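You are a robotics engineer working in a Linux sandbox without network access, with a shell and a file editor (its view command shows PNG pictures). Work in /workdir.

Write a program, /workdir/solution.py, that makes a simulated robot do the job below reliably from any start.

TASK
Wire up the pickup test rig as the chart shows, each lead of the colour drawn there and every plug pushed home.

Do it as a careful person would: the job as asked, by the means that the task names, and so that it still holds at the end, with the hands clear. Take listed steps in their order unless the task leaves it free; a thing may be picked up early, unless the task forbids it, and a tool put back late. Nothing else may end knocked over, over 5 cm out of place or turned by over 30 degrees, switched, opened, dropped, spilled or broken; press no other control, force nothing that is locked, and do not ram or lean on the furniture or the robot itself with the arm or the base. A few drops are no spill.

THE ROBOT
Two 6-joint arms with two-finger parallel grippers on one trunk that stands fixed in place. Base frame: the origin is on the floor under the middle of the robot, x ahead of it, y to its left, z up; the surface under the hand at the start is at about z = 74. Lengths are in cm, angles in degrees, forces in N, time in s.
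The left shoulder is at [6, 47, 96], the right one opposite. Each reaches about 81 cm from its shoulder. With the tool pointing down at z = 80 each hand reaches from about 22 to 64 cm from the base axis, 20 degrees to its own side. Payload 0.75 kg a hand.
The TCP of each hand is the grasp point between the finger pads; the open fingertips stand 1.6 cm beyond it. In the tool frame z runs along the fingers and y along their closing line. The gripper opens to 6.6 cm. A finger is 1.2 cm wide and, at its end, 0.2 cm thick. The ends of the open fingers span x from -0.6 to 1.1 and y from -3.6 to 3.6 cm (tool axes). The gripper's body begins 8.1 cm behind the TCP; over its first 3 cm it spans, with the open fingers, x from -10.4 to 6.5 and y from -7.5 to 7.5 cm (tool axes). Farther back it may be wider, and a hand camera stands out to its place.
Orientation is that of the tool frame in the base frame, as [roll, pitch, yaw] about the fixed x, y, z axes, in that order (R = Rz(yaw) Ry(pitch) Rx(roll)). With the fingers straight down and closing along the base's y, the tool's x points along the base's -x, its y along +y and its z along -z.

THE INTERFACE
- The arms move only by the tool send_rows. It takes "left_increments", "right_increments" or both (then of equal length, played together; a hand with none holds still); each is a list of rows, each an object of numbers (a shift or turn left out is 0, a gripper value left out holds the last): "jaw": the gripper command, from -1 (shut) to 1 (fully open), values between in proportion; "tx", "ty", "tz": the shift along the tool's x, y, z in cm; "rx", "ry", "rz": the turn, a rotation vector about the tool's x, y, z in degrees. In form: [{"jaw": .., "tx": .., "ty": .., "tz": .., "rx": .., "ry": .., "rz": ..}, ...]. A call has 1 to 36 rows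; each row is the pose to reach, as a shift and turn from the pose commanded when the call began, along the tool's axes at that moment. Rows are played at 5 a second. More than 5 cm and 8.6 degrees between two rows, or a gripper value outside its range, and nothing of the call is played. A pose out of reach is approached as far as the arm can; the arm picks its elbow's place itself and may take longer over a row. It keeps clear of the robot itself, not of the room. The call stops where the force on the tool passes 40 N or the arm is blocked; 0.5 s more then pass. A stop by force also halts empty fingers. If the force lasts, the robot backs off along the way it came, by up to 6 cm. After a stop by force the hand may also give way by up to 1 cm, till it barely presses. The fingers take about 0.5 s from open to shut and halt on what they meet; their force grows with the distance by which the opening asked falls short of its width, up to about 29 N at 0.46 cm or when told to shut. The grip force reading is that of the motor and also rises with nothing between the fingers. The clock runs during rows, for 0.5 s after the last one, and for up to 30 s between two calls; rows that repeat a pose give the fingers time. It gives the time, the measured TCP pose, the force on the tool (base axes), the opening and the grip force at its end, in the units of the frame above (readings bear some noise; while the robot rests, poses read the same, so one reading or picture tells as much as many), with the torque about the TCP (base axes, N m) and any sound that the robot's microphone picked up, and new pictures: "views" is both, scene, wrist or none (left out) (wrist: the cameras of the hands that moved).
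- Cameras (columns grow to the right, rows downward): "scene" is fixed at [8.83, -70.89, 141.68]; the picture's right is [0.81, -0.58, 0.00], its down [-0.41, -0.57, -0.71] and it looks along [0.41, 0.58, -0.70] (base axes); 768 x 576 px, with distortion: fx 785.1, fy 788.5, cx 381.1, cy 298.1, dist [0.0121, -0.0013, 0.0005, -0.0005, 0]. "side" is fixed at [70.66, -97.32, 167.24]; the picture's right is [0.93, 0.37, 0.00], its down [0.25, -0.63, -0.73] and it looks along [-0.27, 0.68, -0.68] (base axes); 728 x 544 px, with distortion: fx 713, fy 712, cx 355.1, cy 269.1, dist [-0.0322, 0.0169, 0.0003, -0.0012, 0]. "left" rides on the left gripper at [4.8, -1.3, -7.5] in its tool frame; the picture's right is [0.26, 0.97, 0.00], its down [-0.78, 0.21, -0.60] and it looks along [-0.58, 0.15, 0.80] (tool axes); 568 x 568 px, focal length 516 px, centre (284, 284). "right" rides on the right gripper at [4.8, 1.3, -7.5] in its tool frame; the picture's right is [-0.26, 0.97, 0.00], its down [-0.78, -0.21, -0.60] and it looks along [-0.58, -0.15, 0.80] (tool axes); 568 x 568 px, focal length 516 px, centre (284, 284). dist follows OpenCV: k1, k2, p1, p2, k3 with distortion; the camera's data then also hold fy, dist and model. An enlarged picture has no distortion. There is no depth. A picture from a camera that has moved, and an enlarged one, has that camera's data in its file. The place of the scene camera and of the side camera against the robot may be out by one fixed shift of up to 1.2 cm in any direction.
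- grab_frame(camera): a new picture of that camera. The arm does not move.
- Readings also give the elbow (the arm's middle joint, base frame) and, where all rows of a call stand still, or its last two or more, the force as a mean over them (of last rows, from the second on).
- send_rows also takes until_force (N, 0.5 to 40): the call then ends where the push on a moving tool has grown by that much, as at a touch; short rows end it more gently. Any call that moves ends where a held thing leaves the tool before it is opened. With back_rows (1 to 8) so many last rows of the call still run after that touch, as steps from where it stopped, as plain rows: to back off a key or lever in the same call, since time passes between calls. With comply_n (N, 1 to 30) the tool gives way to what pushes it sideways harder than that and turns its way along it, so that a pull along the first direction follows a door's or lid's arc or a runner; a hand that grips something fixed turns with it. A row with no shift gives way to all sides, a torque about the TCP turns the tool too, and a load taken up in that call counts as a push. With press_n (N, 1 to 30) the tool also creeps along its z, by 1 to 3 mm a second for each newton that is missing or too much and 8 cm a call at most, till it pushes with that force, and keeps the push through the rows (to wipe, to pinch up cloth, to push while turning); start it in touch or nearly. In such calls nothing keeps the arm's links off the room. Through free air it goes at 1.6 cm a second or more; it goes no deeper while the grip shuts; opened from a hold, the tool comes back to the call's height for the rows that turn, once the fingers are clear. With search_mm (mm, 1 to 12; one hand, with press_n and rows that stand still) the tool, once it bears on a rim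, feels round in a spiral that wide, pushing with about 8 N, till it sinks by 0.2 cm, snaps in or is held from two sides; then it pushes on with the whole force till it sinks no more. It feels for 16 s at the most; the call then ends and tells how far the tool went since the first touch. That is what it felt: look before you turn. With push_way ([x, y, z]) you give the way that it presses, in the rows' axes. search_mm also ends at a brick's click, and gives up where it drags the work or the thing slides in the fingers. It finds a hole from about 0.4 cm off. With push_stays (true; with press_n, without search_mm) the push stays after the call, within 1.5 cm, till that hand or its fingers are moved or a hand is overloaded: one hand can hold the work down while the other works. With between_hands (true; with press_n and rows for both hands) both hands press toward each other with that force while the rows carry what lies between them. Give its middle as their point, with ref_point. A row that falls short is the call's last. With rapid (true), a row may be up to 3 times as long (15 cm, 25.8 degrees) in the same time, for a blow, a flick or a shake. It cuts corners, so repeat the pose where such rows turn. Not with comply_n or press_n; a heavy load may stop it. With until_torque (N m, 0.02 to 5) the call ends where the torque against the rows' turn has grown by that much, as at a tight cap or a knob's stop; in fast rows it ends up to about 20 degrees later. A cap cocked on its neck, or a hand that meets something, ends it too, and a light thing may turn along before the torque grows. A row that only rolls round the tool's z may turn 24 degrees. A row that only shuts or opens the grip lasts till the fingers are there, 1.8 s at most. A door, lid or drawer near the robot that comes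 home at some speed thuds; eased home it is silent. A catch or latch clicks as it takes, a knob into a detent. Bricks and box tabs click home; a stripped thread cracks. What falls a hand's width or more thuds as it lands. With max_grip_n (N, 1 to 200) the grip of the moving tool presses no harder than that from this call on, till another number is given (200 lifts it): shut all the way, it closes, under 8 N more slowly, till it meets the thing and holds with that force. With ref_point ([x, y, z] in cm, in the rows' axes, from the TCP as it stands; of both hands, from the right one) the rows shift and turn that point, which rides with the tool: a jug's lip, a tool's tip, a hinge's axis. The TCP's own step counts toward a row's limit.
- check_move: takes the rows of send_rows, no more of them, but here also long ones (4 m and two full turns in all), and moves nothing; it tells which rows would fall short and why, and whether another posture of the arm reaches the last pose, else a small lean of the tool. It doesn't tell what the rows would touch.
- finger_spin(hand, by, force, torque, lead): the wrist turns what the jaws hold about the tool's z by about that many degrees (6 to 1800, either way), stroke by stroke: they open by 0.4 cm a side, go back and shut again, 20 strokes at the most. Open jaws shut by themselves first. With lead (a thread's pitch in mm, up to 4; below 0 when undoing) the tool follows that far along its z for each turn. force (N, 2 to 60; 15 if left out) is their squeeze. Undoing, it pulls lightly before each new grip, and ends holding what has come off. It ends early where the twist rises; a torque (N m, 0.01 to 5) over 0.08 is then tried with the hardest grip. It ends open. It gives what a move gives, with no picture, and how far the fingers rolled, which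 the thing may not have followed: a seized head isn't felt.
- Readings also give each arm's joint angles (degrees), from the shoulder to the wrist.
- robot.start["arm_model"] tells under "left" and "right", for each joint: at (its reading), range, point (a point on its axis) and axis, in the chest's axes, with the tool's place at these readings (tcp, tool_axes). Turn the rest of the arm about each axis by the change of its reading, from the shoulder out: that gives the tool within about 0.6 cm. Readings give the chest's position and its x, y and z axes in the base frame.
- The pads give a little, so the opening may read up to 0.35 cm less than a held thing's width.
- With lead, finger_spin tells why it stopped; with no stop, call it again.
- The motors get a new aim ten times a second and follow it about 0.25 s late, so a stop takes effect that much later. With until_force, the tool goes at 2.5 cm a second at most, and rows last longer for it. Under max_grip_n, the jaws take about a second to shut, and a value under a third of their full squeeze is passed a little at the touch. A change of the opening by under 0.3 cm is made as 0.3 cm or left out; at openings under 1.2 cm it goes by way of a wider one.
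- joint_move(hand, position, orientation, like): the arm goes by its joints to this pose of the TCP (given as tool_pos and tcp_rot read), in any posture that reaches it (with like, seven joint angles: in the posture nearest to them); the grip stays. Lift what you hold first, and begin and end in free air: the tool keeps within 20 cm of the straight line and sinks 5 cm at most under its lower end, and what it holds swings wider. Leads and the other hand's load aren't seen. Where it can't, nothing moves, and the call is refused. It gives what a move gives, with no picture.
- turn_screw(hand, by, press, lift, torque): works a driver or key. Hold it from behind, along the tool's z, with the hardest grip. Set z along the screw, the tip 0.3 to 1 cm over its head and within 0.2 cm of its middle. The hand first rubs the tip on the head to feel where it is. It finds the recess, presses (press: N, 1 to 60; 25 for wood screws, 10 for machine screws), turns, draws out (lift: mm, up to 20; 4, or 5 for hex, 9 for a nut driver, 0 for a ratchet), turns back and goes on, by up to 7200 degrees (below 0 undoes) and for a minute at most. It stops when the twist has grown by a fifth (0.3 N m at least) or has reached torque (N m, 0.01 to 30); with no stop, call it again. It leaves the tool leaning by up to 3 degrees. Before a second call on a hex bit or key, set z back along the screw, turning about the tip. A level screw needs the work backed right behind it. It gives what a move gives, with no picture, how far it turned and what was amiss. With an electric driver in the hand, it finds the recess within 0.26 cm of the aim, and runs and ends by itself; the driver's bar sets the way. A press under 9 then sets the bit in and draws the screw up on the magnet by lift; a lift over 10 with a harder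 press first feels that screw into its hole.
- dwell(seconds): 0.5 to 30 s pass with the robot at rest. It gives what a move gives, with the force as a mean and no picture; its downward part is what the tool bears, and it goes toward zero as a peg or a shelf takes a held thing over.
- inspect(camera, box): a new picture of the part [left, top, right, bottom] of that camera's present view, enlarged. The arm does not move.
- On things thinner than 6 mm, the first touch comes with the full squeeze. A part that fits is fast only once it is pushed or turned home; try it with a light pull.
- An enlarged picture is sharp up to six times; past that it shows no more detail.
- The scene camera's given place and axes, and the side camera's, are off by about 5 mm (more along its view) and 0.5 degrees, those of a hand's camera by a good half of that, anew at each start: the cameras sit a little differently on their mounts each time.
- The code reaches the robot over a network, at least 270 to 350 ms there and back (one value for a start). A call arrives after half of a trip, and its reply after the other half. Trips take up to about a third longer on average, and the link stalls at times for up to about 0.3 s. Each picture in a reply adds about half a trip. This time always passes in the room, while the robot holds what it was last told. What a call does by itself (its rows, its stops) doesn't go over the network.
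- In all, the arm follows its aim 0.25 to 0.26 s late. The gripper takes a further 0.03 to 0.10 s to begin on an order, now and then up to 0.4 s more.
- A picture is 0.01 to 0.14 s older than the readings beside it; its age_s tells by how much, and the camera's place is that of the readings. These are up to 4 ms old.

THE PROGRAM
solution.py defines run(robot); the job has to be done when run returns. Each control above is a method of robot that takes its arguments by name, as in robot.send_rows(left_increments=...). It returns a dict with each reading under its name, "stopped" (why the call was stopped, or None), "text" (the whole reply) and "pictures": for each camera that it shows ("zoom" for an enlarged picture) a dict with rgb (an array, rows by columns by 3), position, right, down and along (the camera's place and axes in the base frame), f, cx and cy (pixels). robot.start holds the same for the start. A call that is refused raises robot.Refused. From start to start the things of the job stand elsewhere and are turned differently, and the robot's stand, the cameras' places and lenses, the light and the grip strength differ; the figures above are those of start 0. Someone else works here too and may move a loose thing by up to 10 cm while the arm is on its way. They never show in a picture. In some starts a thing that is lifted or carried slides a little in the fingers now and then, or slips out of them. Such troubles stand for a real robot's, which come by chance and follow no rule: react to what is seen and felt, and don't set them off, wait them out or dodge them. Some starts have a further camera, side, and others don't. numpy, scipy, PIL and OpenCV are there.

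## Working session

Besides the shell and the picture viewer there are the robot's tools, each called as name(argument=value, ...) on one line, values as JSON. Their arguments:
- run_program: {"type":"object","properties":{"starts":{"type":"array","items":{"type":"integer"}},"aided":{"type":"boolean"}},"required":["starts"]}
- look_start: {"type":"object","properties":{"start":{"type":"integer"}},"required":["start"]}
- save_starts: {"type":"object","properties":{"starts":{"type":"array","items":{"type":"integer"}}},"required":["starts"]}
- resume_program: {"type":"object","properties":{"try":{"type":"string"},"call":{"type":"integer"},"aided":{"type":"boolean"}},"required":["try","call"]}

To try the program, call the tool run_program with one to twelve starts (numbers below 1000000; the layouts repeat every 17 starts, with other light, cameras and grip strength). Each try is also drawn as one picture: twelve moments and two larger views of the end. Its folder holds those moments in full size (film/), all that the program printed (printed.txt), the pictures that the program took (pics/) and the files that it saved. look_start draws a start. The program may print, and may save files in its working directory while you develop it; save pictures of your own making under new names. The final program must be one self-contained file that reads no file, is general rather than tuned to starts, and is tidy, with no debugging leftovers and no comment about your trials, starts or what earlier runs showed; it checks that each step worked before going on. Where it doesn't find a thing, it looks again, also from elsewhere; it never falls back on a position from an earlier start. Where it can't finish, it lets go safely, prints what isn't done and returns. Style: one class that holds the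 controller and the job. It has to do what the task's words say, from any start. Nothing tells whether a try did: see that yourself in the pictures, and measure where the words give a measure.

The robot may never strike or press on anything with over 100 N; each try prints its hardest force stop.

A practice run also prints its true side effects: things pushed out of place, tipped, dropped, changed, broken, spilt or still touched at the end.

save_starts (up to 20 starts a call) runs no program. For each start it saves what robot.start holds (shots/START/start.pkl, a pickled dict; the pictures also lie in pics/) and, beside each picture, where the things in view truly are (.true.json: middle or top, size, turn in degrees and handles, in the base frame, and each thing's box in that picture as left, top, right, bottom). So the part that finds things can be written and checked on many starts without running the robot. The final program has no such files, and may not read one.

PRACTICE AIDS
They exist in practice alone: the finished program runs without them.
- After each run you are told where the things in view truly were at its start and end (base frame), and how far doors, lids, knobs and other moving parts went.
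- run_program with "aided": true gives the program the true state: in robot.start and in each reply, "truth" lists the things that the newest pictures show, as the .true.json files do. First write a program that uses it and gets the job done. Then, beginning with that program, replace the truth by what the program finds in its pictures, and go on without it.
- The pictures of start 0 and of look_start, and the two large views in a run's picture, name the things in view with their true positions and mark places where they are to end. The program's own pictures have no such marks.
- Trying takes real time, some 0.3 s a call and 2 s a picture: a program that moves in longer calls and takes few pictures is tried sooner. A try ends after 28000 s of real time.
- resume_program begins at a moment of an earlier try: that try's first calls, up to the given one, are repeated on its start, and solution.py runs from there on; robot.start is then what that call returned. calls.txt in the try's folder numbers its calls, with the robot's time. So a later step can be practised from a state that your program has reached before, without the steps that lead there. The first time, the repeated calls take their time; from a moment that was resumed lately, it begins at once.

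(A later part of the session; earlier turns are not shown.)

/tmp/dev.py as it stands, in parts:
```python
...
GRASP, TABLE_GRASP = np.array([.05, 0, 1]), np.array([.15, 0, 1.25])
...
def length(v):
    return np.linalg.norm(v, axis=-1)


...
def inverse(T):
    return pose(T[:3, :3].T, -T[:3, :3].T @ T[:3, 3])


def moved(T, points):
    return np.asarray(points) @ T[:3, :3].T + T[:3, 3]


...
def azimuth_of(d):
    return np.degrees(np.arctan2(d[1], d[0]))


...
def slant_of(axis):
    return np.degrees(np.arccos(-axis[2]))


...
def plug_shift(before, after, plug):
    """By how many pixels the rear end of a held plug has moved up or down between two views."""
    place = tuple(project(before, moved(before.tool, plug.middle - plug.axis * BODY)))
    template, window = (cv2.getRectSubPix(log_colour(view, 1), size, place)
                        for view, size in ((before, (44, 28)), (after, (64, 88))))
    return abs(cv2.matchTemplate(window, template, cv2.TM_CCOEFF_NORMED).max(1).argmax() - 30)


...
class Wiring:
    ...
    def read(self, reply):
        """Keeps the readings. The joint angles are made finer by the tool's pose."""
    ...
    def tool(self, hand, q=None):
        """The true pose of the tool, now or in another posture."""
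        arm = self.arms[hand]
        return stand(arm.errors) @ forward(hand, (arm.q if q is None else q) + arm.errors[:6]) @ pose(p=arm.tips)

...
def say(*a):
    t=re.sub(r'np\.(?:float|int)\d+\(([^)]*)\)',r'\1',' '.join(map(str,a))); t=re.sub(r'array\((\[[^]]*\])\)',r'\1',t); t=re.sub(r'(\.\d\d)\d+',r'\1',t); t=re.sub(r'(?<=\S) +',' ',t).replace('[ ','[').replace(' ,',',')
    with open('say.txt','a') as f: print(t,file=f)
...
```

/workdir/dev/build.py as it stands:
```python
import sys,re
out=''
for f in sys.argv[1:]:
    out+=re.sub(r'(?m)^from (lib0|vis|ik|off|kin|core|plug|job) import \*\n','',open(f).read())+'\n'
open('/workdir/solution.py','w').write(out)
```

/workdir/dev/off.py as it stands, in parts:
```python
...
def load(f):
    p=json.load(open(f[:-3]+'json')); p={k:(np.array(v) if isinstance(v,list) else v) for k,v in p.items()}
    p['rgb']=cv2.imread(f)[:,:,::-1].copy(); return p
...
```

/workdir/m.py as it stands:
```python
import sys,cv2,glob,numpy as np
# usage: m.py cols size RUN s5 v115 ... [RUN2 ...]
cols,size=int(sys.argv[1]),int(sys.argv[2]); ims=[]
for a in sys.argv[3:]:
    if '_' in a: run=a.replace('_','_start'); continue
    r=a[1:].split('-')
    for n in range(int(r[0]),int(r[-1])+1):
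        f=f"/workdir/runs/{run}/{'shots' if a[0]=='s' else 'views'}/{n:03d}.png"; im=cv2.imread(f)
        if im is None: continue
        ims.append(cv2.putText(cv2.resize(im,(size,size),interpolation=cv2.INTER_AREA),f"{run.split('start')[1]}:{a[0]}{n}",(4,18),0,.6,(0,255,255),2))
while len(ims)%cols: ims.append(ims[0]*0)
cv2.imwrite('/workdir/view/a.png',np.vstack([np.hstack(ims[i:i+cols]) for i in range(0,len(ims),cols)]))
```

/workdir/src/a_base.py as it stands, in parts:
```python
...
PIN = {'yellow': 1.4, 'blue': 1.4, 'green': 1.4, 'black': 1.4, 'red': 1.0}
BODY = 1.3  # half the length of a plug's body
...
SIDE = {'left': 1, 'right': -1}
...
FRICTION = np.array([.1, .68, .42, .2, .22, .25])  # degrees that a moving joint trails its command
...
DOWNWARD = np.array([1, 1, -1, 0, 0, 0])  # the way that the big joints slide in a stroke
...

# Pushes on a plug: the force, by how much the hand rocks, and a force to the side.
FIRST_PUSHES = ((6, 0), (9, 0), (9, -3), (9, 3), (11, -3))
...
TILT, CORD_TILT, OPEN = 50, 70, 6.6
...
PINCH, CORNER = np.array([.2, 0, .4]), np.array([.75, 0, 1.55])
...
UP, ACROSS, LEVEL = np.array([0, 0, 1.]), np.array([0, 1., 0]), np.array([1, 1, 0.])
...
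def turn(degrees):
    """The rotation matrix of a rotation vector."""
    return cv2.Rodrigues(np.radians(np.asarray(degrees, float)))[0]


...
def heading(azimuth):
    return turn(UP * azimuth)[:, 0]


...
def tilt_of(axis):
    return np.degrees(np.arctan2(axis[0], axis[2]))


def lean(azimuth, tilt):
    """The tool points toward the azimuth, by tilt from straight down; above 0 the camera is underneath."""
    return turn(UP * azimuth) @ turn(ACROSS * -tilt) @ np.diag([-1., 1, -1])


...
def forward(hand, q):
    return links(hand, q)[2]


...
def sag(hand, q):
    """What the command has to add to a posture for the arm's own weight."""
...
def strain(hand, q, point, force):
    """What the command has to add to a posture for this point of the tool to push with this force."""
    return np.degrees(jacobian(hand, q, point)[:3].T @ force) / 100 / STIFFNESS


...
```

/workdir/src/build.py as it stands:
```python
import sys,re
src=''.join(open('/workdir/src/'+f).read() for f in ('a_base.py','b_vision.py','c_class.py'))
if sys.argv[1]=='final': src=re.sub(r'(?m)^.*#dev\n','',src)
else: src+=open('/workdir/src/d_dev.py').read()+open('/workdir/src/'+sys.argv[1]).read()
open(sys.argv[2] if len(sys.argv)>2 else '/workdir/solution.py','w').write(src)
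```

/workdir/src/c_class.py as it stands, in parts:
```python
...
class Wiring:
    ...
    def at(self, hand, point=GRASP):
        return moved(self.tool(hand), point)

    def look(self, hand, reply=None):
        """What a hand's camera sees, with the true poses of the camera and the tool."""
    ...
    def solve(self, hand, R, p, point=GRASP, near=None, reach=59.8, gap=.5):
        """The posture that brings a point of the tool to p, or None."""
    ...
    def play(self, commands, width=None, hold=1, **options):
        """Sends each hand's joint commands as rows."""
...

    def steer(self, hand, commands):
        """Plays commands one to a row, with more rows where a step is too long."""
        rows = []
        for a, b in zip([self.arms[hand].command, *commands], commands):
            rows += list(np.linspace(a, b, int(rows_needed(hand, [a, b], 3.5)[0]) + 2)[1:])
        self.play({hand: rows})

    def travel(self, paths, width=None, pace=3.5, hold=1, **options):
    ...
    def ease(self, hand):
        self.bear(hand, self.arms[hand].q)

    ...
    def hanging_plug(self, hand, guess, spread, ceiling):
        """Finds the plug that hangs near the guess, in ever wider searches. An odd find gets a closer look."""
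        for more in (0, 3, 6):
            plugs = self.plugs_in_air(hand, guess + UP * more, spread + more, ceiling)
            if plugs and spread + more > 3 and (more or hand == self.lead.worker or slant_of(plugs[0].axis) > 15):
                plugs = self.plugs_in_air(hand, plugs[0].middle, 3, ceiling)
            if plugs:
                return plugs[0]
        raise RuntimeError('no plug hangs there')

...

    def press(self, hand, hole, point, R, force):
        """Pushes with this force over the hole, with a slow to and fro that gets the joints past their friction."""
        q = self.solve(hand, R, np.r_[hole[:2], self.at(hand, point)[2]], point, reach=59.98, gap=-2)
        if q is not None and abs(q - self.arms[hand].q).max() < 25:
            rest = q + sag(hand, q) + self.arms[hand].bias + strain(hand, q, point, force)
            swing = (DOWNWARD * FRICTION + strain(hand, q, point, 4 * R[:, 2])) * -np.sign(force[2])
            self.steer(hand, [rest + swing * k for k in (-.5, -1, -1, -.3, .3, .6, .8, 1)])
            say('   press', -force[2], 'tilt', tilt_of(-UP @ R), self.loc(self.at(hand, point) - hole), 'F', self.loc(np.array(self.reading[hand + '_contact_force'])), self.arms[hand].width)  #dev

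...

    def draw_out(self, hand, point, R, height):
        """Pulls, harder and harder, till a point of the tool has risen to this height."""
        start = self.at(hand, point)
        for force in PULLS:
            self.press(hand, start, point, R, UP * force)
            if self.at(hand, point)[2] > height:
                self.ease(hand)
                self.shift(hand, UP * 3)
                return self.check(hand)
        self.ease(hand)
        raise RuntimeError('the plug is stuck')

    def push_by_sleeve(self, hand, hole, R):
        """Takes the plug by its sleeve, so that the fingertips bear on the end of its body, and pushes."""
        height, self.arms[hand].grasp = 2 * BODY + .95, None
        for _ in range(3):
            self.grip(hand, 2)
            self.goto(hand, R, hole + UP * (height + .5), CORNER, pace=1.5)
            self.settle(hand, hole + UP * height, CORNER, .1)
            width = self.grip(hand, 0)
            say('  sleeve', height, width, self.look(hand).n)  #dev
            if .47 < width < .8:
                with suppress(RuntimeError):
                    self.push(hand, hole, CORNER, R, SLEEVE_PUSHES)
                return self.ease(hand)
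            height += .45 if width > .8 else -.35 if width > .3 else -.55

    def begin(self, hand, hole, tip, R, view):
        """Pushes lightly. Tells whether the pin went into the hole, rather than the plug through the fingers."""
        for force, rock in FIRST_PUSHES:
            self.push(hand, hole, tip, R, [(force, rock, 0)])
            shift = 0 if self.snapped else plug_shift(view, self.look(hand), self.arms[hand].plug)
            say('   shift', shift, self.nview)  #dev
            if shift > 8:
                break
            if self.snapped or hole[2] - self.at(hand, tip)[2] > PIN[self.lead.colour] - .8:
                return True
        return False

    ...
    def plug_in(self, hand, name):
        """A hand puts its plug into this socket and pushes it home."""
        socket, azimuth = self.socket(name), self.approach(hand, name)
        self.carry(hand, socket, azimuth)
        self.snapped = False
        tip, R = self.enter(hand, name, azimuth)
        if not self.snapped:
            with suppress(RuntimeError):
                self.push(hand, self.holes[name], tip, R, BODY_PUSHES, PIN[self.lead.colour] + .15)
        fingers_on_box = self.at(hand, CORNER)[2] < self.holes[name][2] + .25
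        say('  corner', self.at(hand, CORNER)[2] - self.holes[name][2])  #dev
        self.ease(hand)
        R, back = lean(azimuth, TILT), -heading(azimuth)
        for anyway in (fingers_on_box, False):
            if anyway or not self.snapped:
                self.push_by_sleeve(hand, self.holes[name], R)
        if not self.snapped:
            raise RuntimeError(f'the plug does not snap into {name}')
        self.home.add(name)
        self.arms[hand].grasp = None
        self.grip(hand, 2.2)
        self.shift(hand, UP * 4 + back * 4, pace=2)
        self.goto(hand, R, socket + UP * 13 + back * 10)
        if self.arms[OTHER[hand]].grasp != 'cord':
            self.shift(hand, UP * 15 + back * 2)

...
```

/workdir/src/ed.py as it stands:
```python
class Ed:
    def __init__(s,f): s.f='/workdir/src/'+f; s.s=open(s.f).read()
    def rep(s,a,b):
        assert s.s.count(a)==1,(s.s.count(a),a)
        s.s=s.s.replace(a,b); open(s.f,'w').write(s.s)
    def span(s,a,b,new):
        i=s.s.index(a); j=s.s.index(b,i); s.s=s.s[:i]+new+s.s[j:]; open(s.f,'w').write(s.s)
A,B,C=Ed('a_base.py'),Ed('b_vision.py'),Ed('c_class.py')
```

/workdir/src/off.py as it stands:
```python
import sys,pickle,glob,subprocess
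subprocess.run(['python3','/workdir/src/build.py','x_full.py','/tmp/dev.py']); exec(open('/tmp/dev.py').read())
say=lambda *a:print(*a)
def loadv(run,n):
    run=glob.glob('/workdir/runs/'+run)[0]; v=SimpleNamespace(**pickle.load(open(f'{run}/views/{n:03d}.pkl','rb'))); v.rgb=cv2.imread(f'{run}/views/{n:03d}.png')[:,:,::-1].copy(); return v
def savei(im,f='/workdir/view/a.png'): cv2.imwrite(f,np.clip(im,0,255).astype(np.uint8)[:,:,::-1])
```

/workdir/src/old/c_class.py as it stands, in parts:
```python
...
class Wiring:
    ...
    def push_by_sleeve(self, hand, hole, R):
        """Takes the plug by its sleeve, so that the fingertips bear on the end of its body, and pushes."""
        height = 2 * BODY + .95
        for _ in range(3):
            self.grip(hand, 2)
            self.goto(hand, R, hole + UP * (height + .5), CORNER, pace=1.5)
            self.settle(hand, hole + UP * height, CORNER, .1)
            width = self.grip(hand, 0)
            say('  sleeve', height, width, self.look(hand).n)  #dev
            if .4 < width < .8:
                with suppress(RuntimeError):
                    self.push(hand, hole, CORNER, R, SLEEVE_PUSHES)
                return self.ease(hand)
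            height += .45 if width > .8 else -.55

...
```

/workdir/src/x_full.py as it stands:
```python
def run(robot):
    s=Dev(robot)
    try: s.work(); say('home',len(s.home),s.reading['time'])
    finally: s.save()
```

```bash
cd /workdir; cat > /tmp/t.py <<'E'
exec(open('/workdir/src/off.py').read())
for n in (178,179,180,181,182,183,184,185,213,214,215,216,217,218,219,220):
    v=loadv('041_start38',n); ps=np.array([t['centre'] for t in v.truth if t['name']=='red plug']); c=moved(v.tool,GRASP)
    p=ps[length(ps-c).argmin()]
    print(n,v.width,'true',p,'tool-grasp',c,'in tool',moved(inverse(v.tool),p),'az',round(azimuth_of(v.tool[:3,2])),'tilt',round(slant_of(v.tool[:3,2])))
E
python3 /tmp/t.py; grep '^rig' runs/041_start38/say.txt | tail -1
```

```text
178 6.59 true [34.4 16.  90.9] tool-grasp [29.42 21.29 91.22] in tool [-4.34 -0.56  6.78] az -42 tilt 50
179 6.59 true [34.5 16.1 90.9] tool-grasp [33.81 23.67 91.32] in tool [-4.4  -0.86  7.12] az -78 tilt 51
180 1.24 true [34.3 16.3 90.9] tool-grasp [35.47 16.33 91.02] in tool [-0.03 -1.16  1.22] az -98 tilt 51
181 1.11 true [34.6 16.2 90.8] tool-grasp [35.85 16.24 90.98] in tool [ 0.64 -0.99  0.48] az -49 tilt 53
182 1.11 true [30.4 16.7 85.7] tool-grasp [31.6  16.87 85.73] in tool [ 0.11 -1.21  0.97] az -79 tilt 50
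183 1.11 true [30.1 16.7 83.5] tool-grasp [31.28 16.89 83.51] in tool [ 0.07 -1.2   1.  ] az -81 tilt 50
184 1.11 true [30.4 16.8 82.3] tool-grasp [31.62 16.94 82.31] in tool [ 0.11 -1.23  0.94] az -79 tilt 50
185 1.09 true [31.5 16.9 80.4] tool-grasp [32.73 16.99 80.4 ] in tool [ 0.18 -1.22  0.92] az -81 tilt 48
213 6.59 true [33.7 16.  91.2] tool-grasp [29.51 21.7  90.99] in tool [-4.6  -1.43  6.14] az -41 tilt 50
214 6.59 true [33.7 16.  91.3] tool-grasp [33.65 23.74 91.51] in tool [-4.66 -1.57  6.94] az -78 tilt 50
215 1.2 true [33.8 16.  91.6] tool-grasp [34.96 16.25 91.39] in tool [-0.34 -1.11  1.26] az -102 tilt 52
216 1.13 true [33.9 16.  91.8] tool-grasp [34.8  16.3  91.34] in tool [-0.02 -0.9   0.47] az -53 tilt 49
217 1.13 true [30.7 16.4 86.4] tool-grasp [31.82 16.94 85.75] in tool [-0.66 -1.19  0.83] az -79 tilt 50
218 1.13 true [30.3 16.5 84.3] tool-grasp [31.39 17.07 83.66] in tool [-0.67 -1.17  0.87] az -80 tilt 50
219 1.13 true [30.4 16.3 83.1] tool-grasp [31.55 16.93 82.47] in tool [-0.71 -1.24  0.91] az -80 tilt 50
220 1.11 true [31.5 16.4 80.4] tool-grasp [32.58 17.02 79.73] in tool [-0.69 -1.2   0.9 ] az -80 tilt 50
rig [42.31 3.55] [-1.31 0.42]
```

```bash
cd /workdir; awk '/== namespace\(colour=.blue/,/== namespace\(colour=.green/' runs/041_start35/say.txt | grep -E 'hanging|take|FAIL|pinch|step' | cut -c1-190; python3 m.py 5 310 041_35 v55-64
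```

```text
 step blue [] [] None None call 106 t 312.6
 step blue [] [] plug None call 117 t 354.2
  hanging [46, 47] [([0.98, 3.49, 0.85], [-0.13, 0.09, -0.99], 0.58)]
  pinch [39.75 5.94 107.18] kink 0.0 azimuth 70 [0.54 -1.06 6.32]
 step blue [] [] plug cord call 125 t 386.6
 step blue ['neck pickup'] [] None cord call 144 t 431.4
  hanging [56, 57] [([0.04, -3.45, -0.08], [0.02, 0.01, -1. ], 0.77)]
  take -30 0.0 58
FAIL the left hand does not have the plug call 156 [0.0, 0.0]
 step blue ['neck pickup'] [] None cord call 162 t 472.2
  hanging [61, 62] [([-0.57, -3.29, -0.61], [0.01, 0.03, -1. ], 0.74)]
  take -30 0.0 63
FAIL the left hand does not have the plug call 174 [0.0, 0.0]
 step blue ['neck pickup'] [] None cord call 180 t 515.1
  hanging [66, 67] [([-0.21, -3.43, 0.13], [0.01, 0.02, -1. ], 0.78)]
  take -30 0.0 68
FAIL the left hand does not have the plug call 192 [0.0, 0.0]
 step blue ['neck pickup'] [] None None call 203 t 573.6
 step blue [] [] plug None call 215 t 604.3
  hanging [70, 71] [([-5.91, -1.83, 1.59], [0.29, 0.14, -0.95], 0.72)]
   TEXT ["right hand out of reach, approached as far as the arm can: row 5 (row 5: the arm can't take that pose from thi"]
  hanging [72, 73] [([-0.06, -0.06, 0.03], [0.28, 0.13, -0.95], 0.74), ([0.48, 1.14, -0.12], [0.26, 0., -0.96], 0.62), ([0.91, 2.19, -0.69], [-0.24, -0.9, -0.35], 0.5)]
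  pinch [29.78 1.04 107.56] kink 0.09 azimuth 70 [-2.49 -0.57 5.94]
 step blue [] [] plug cord call 225 t 651.6
 step blue ['neck pickup'] [] None cord call 247 t 708.7
  hanging [82, 83] [([-1.3, 1.42, 0.9 ], [-0.15, 0.19, -0.97], 0.77)]
  take -30 1.1 84
 step blue ['neck pickup'] [] plug None call 259 t 742.3
```

View /workdir/view/a.png

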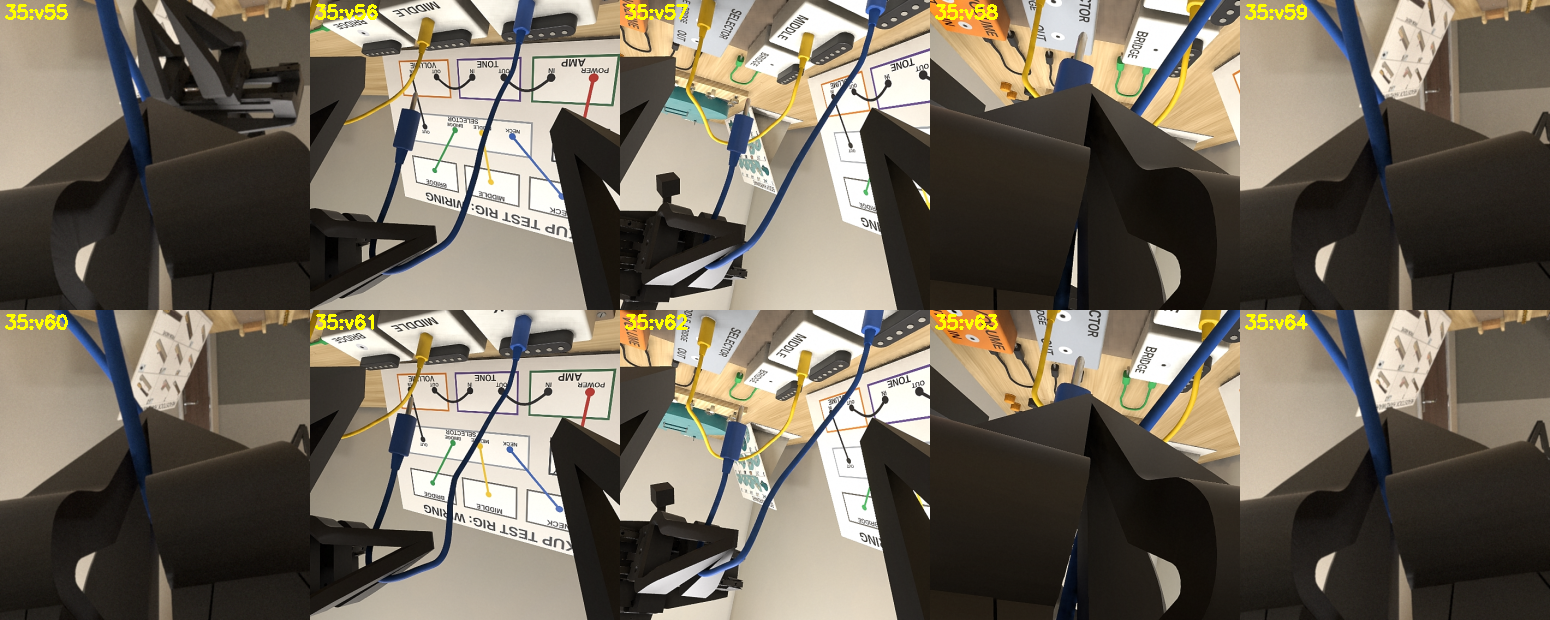

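```bash
cd /workdir; for s in 41 45 44; do echo == $s; grep -B7 -A3 'FAIL' runs/041_start$s/say.txt | grep -vE 'press|shot|shift|try ' | cut -c1-210; done
```

```text
== 41
 step green [] [] None None call 179 t 501.1
  table views [64, 65, 66]
  found [([64.81, -14.19, 74.6 ], [-0.22, 0.98, 0. ], 0.63), ([68.69, -13.24, 74.6 ], [-0.22, 0.97, 0. ], 0.61)]
  option -5.0 [64.81 -14.19 74.6 ] right
  pick view 67 [([-0.06, 0.09, 0. ], 0.6)]
  pick view 68 [([0.02, -0.06, 0. ], 0.62), ([0.49, -1.31, 0. ], 0.44)]
   TEXT ['stopped in row 1 (right hand): the force on the tool passed its limit at 40 N (the readings are from after the']
FAIL stopped in row 1 (right hand): the force on the tool passed its limit at 40 N (the readings are from after the stop); the commanded pose is now the measured one call 189 [2.21, 2.83]
 step green [] [] None None call 198 t 556.3
  table views [69, 70, 71]
--
   TEXT ['heard: snap']
  corner 0.91
 step black ['tone in'] [] None cord call 424 t 1211.2
  hanging [150, 151] [([0.42, -0.54, 0.45], [0.01, -0.02, -1. ], 0.69), ([-0.24, -2.47, -0.21], [-0.24, -0.97, -0. ], 0.45)]
  take -20 0.0 152
FAIL the right hand does not have the plug call 434 [0.16, 0.0]
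 step black ['tone in'] [] None cord call 440 t 1251.1
  hanging [155, 156] [([0.23, -0.41, -0.09], [-0.02, -0.04, -1. ], 0.75)]
== 45
   TEXT ['heard: snap']
  corner 0.81
 step black ['selector out'] [] None cord call 488 t 1340.6
  hanging [158, 159] [([0.9, 1.82, 0.02], [-0.09, 0., -1. ], 0.72)]
  take -30 0.75 160
FAIL the right hand does not have the plug call 498 [0.17, 0.75]
 step black ['selector out'] [] None cord call 504 t 1381.3
  hanging [163, 164] [([0.92, 2.07, -0.48], [-0.08, 0.06, -1. ], 0.72), ([0.22, 1.51, -0.13], [-0.47, -0.3, -0.83], 0.58)]
--
  take 20 0.96 166
 step black ['selector out'] [] plug None call 522 t 1425.5
  approach volume in 78.81 50.41
  carried [0.02 0.18 0.03] [[-3.6, -1.4, 2.1]]
  in hand 169 [0.09 -0.14 1.07] was [0.21 -0. 1.18] tilt 64.52 49.86 0.51
  in hand 172 [0.09 -0.13 1.09] was [0.21 -0. 1.18] tilt 64.61 49.86 0.51
  in hand 175 [0.11 -0.15 1.1 ] was [0.21 -0. 1.18] tilt 62.89 49.86 0.51
FAIL the plug has turned in the fingers call 535 [2.96, 0.96]
 step black ['selector out'] [] plug None call 540 t 1466.3
 step black ['selector out'] [] None None call 544 t 1476.4
== 44
== namespace(colour='blue', sockets=('neck pickup', 'selector neck'), side='left', worker='left', helper='right', carried=False, tried=[]) t 278.5
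 step blue [] [] None None call 96 t 278.5
  table views [40, 41, 42]
  found [([61.67, 31.62, 74.6 ], [-0.14, -0.99, 0. ], 0.71), ([62.88, 30.69, 74.6 ], [-0.35, -0.94, 0. ], 0.67)]
  option -8.5 [61.67 31.62 74.6 ] left
  pick view 43 [([0.04, -0.01, 0. ], 0.63), ([1.23, -0.92, 0. ], 0.57), ([1.62, 0.09, 0. ], 0.43)]
  pick view 44 []
FAIL the plug is no longer there call 101 [2.28, 3.0]
 step blue [] [] None None call 110 t 329.4
  table views [45, 46, 47]
```

```bash
cd /workdir; python3 m.py 5 310 041_41 v67-68 v150-152 041_44 v43-44 041_45 v158-160 v163-166 v169; python3 - <<'E'
import pickle
log=pickle.load(open(f'/workdir/runs/041_start41/log.pkl','rb'))
for i,(n,k,o) in list(enumerate(log))[184:192]:
    rows=k.get('right_increments',[])
    print(i,n,len(rows),{a:round(b,2) for a,b in rows[-1].items()} if rows else '',o.get('right_tool_pos'),o.get('right_tcp_rot'),o.get('right_contact_force'),o.get('right_gripper_width'))
E
```

```text
184 send_rows 4 {'tx': -2.42, 'ty': -0.68, 'tz': 3.15, 'rx': -1.03, 'ry': -0.92, 'rz': 1.35, 'jaw': 0.03} [63.35, -14.93, 77.2] [179.8, -37.6, 70.0] [-2.4, -1.0, 1.7] 3.4
185 send_rows 2 {'tx': -0.38, 'ty': 0.97, 'tz': 0.55, 'rx': -0.77, 'ry': 0.48, 'rz': 0.08} [63.85, -15.27, 76.14] [179.7, -37.8, 69.7] [-8.2, -3.1, 2.3] 3.4
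186 send_rows 2 {'tx': 0.08, 'ty': -0.28, 'tz': 0.23, 'rx': 0.24, 'ry': -0.05, 'rz': -0.19} [63.97, -15.19, 76.14] [179.3, -38.0, 69.7] [-2.2, -0.4, 2.2] 3.4
187 send_rows 2 {'tx': -0.73, 'ty': -0.2, 'tz': 0.86, 'rx': 0.46, 'ry': -0.45, 'rz': 0.25} [63.72, -15.15, 75.13] [179.9, -37.6, 69.3] [-10.0, -4.1, 4.7] 3.4
188 send_rows 4 {'tx': -0.69, 'ty': 0.17, 'tz': 0.63, 'rx': -0.31, 'ry': -0.15, 'rz': 0.17} [63.91, -15.15, 75.13] [-179.9, -37.8, 69.1] [-16.5, -9.1, 13.7] 3.52
189 send_rows 3 {'tx': 0.0, 'ty': 0.0, 'tz': 0.0, 'rx': 0.0, 'ry': 0.0, 'rz': 0.0, 'jaw': -1.0} [63.86, -15.03, 75.35] [180.0, -38.2, 69.1] [-8.7, -3.3, 2.1] 2.83
190 inspect 0  None None None None
191 send_rows 0  [63.88, -15.06, 75.42] [179.9, -38.1, 69.3] [-7.4, -3.3, 2.1] 2.83
```

View /workdir/view/a.png

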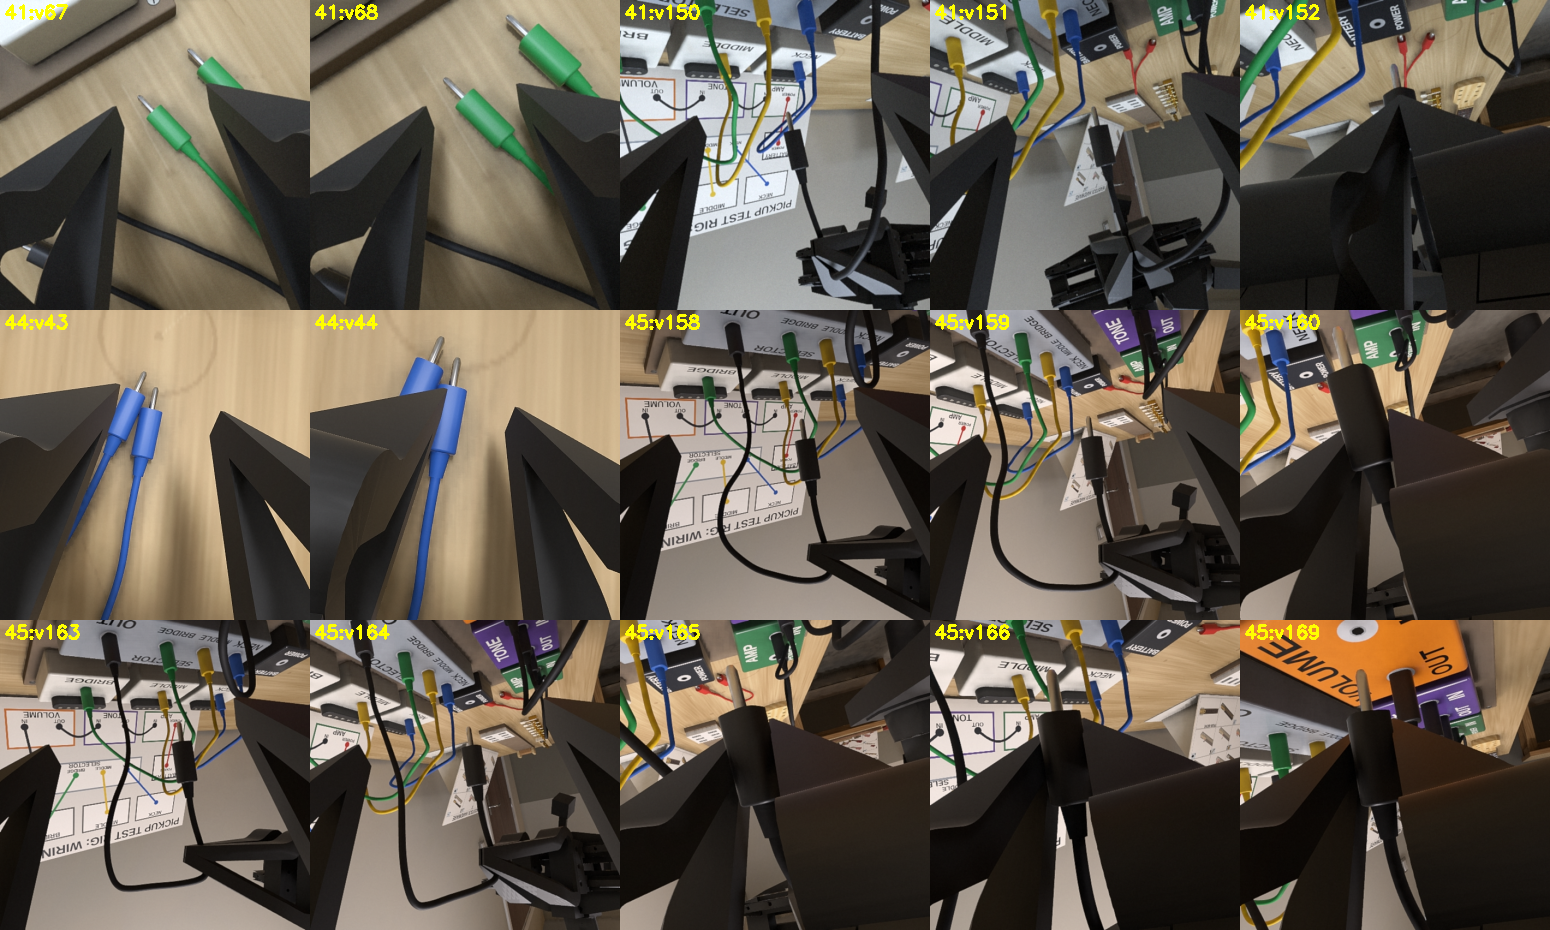

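```bash
cd /workdir/src; cp c_class.py old/c_class_042.py; cp a_base.py old/a_base_042.py; python3 - <<'E'
from ed import *
A.span("# Pushes on a plug:","PULLS =","""# Pushes on a plug: the force, and by how much the hand rocks back and rolls aside. A plug goes home only when it
# stands straight, and the load tends to tip it forward.
FIRST_PUSHES = ((6, 3, 0), (9, 5, 1), (9, 9, 1), (9, 0, 0), (11, 5, -1))
HOME_PUSHES = ((11, 5, 1), (13, 8, 1), (13, 3, 1), (14, 11, 1), (14, 6, 3), (15, 0, 0), (15, 6, -1.5), (16, 14, 1),
               (17, 9, 1), (18, 4, 1), (20, 7, 0), (22, 2, 1))
""")
C.rep("def steer(self, hand, commands):","def steer(self, hand, commands, **options):")
C.rep("        self.play({hand: rows})\n","        return self.play({hand: rows}, **options)\n")
C.span("    def press(self,","    def draw_out",'''    def press(self, hand, hole, point, R, force, **options):
        """Pushes with this force over the hole, with a slow to and fro that gets the joints past their friction."""
        q = self.solve(hand, R, np.r_[hole[:2], self.at(hand, point)[2]], point, reach=59.98, gap=-2)
        if q is None or abs(q - self.arms[hand].q).max() > 30:
            return None
        rest = q + sag(hand, q) + self.arms[hand].bias + strain(hand, q, point, force)
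        swing = (DOWNWARD * FRICTION + strain(hand, q, point, 4 * R[:, 2])) * -np.sign(force[2])
        reply = self.steer(hand, [rest + swing * k for k in (-.5, -1, -1, -.3, .3, .6, .8, 1)], **options); say('   press', -force[2], 'tilt', tilt_of(-UP @ R), self.loc(self.at(hand, point) - hole), 'F', self.loc(np.array(self.reading[hand + '_contact_force'])), self.arms[hand].width); return reply  #dev
        return self.steer(hand, [rest + swing * k for k in (-.5, -1, -1, -.3, .3, .6, .8, 1)], **options)

    def push(self, hand, hole, tip, R, force, rock, roll, **options):
        """Pushes the plug down, with the hand turned about its tip. A long pin leans less than a short one."""
        rock = min(rock / PIN[self.lead.colour], 66 - slant_of(R[:, 2]))
        R = turn(np.cross(R[:, 1], UP) * roll * SIDE[hand] - R[:, 1] * rock) @ R
        return self.press(hand, hole, tip, R, -force * UP, **options)

    def push_home(self, hand, hole, tip, R):
        """Goes through the pushes till the plug snaps in, or the hand has slid too deep or off the hole."""
        with suppress(RuntimeError):
            for push in HOME_PUSHES:
                self.push(hand, hole, tip, R, *push)
                if self.snapped:
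                    self.push(hand, hole, tip, R, *push)
                off = self.at(hand, tip) - hole
                if self.snapped or -off[2] > PIN[self.lead.colour] + .15 or length(off * LEVEL) > .7:
                    break
        self.ease(hand)

''')
C.span("            if .47 < width < .8:","            height += .45",'''            if .4 < width < .8:
                tip = CORNER - R[2] * (2 * BODY + PIN[self.lead.colour] + .4)
                self.push(hand, hole, tip, R, *FIRST_PUSHES[0])
                return self.push_home(hand, hole, tip, R)
''')
C.span("        for force, rock in FIRST_PUSHES:","            say('   shift'",'''        for push in FIRST_PUSHES:
            after = self.look(hand, self.push(hand, hole, tip, R, *push, views='wrist'))
            shift = 0 if self.snapped else plug_shift(view, after, self.arms[hand].plug)
''')
C.span("        if not self.snapped:\n            with suppress(RuntimeError):\n                self.push(hand, self.holes","        if not self.snapped:\n            raise",'''        self.push_home(hand, self.holes[name], tip, R)
        say('  corner', self.at(hand, CORNER)[2] - self.holes[name][2])  #dev
        R, back = lean(azimuth, TILT), -heading(azimuth)
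        for _ in range(2):
            if not self.snapped:
                self.push_by_sleeve(hand, self.holes[name], R)
''')
C.rep('''        """Finds the plug that hangs near the guess, in ever wider searches. An odd find gets a closer look."""''','''        """Finds the plug that hangs near the guess, in ever wider searches. A wide one is followed by a closer look,
        by which time a swinging lead has come to rest."""''')
C.rep("            if plugs and spread + more > 3 and (more or hand == self.lead.worker or slant_of(plugs[0].axis) > 15):","            if plugs and spread + more > 3:")
E
grep -n "def push_by_sleeve" -A20 c_class.py
```

```text
733:    def push_by_sleeve(self, hand, hole, R):
734-        """Takes the plug by its sleeve, so that the fingertips bear on the end of its body, and pushes."""
735-        height, self.arms[hand].grasp = 2 * BODY + .95, None
736-        for _ in range(3):
737-            self.grip(hand, 2)
738-            self.goto(hand, R, hole + UP * (height + .5), CORNER, pace=1.5)
739-            self.settle(hand, hole + UP * height, CORNER, .1)
740-            width = self.grip(hand, 0)
741-            say('  sleeve', height, width, self.look(hand).n)  #dev
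742-            if .4 < width < .8:
743-                tip = CORNER - R[2] * (2 * BODY + PIN[self.lead.colour] + .4)
744-                self.push(hand, hole, tip, R, *FIRST_PUSHES[0])
745-                return self.push_home(hand, hole, tip, R)
746-            height += .45 if width > .8 else -.35 if width > .3 else -.55
747-
748-    def begin(self, hand, hole, tip, R, view):
749-        """Pushes lightly. Tells whether the pin went into the hole, rather than the plug through the fingers."""
750-        for push in FIRST_PUSHES:
751-            after = self.look(hand, self.push(hand, hole, tip, R, *push, views='wrist'))
752-            shift = 0 if self.snapped else plug_shift(view, after, self.arms[hand].plug)
753-            say('   shift', shift, self.nview)  #dev
```

```bash
cd /workdir/src; python3 - <<'E'
from ed import *
C.rep("tip = CORNER - R[2] * (2 * BODY + PIN[self.lead.colour] + .4)","tip = CORNER - R[2] * (2 * BODY + PIN[self.lead.colour] - .3)")
E
python3 build.py x_full.py && python3 -m py_compile ../solution.py; grep -n "BODY_PUSHES\|SLEEVE_PUSHES" ../solution.py
```

```text
(no output)
```

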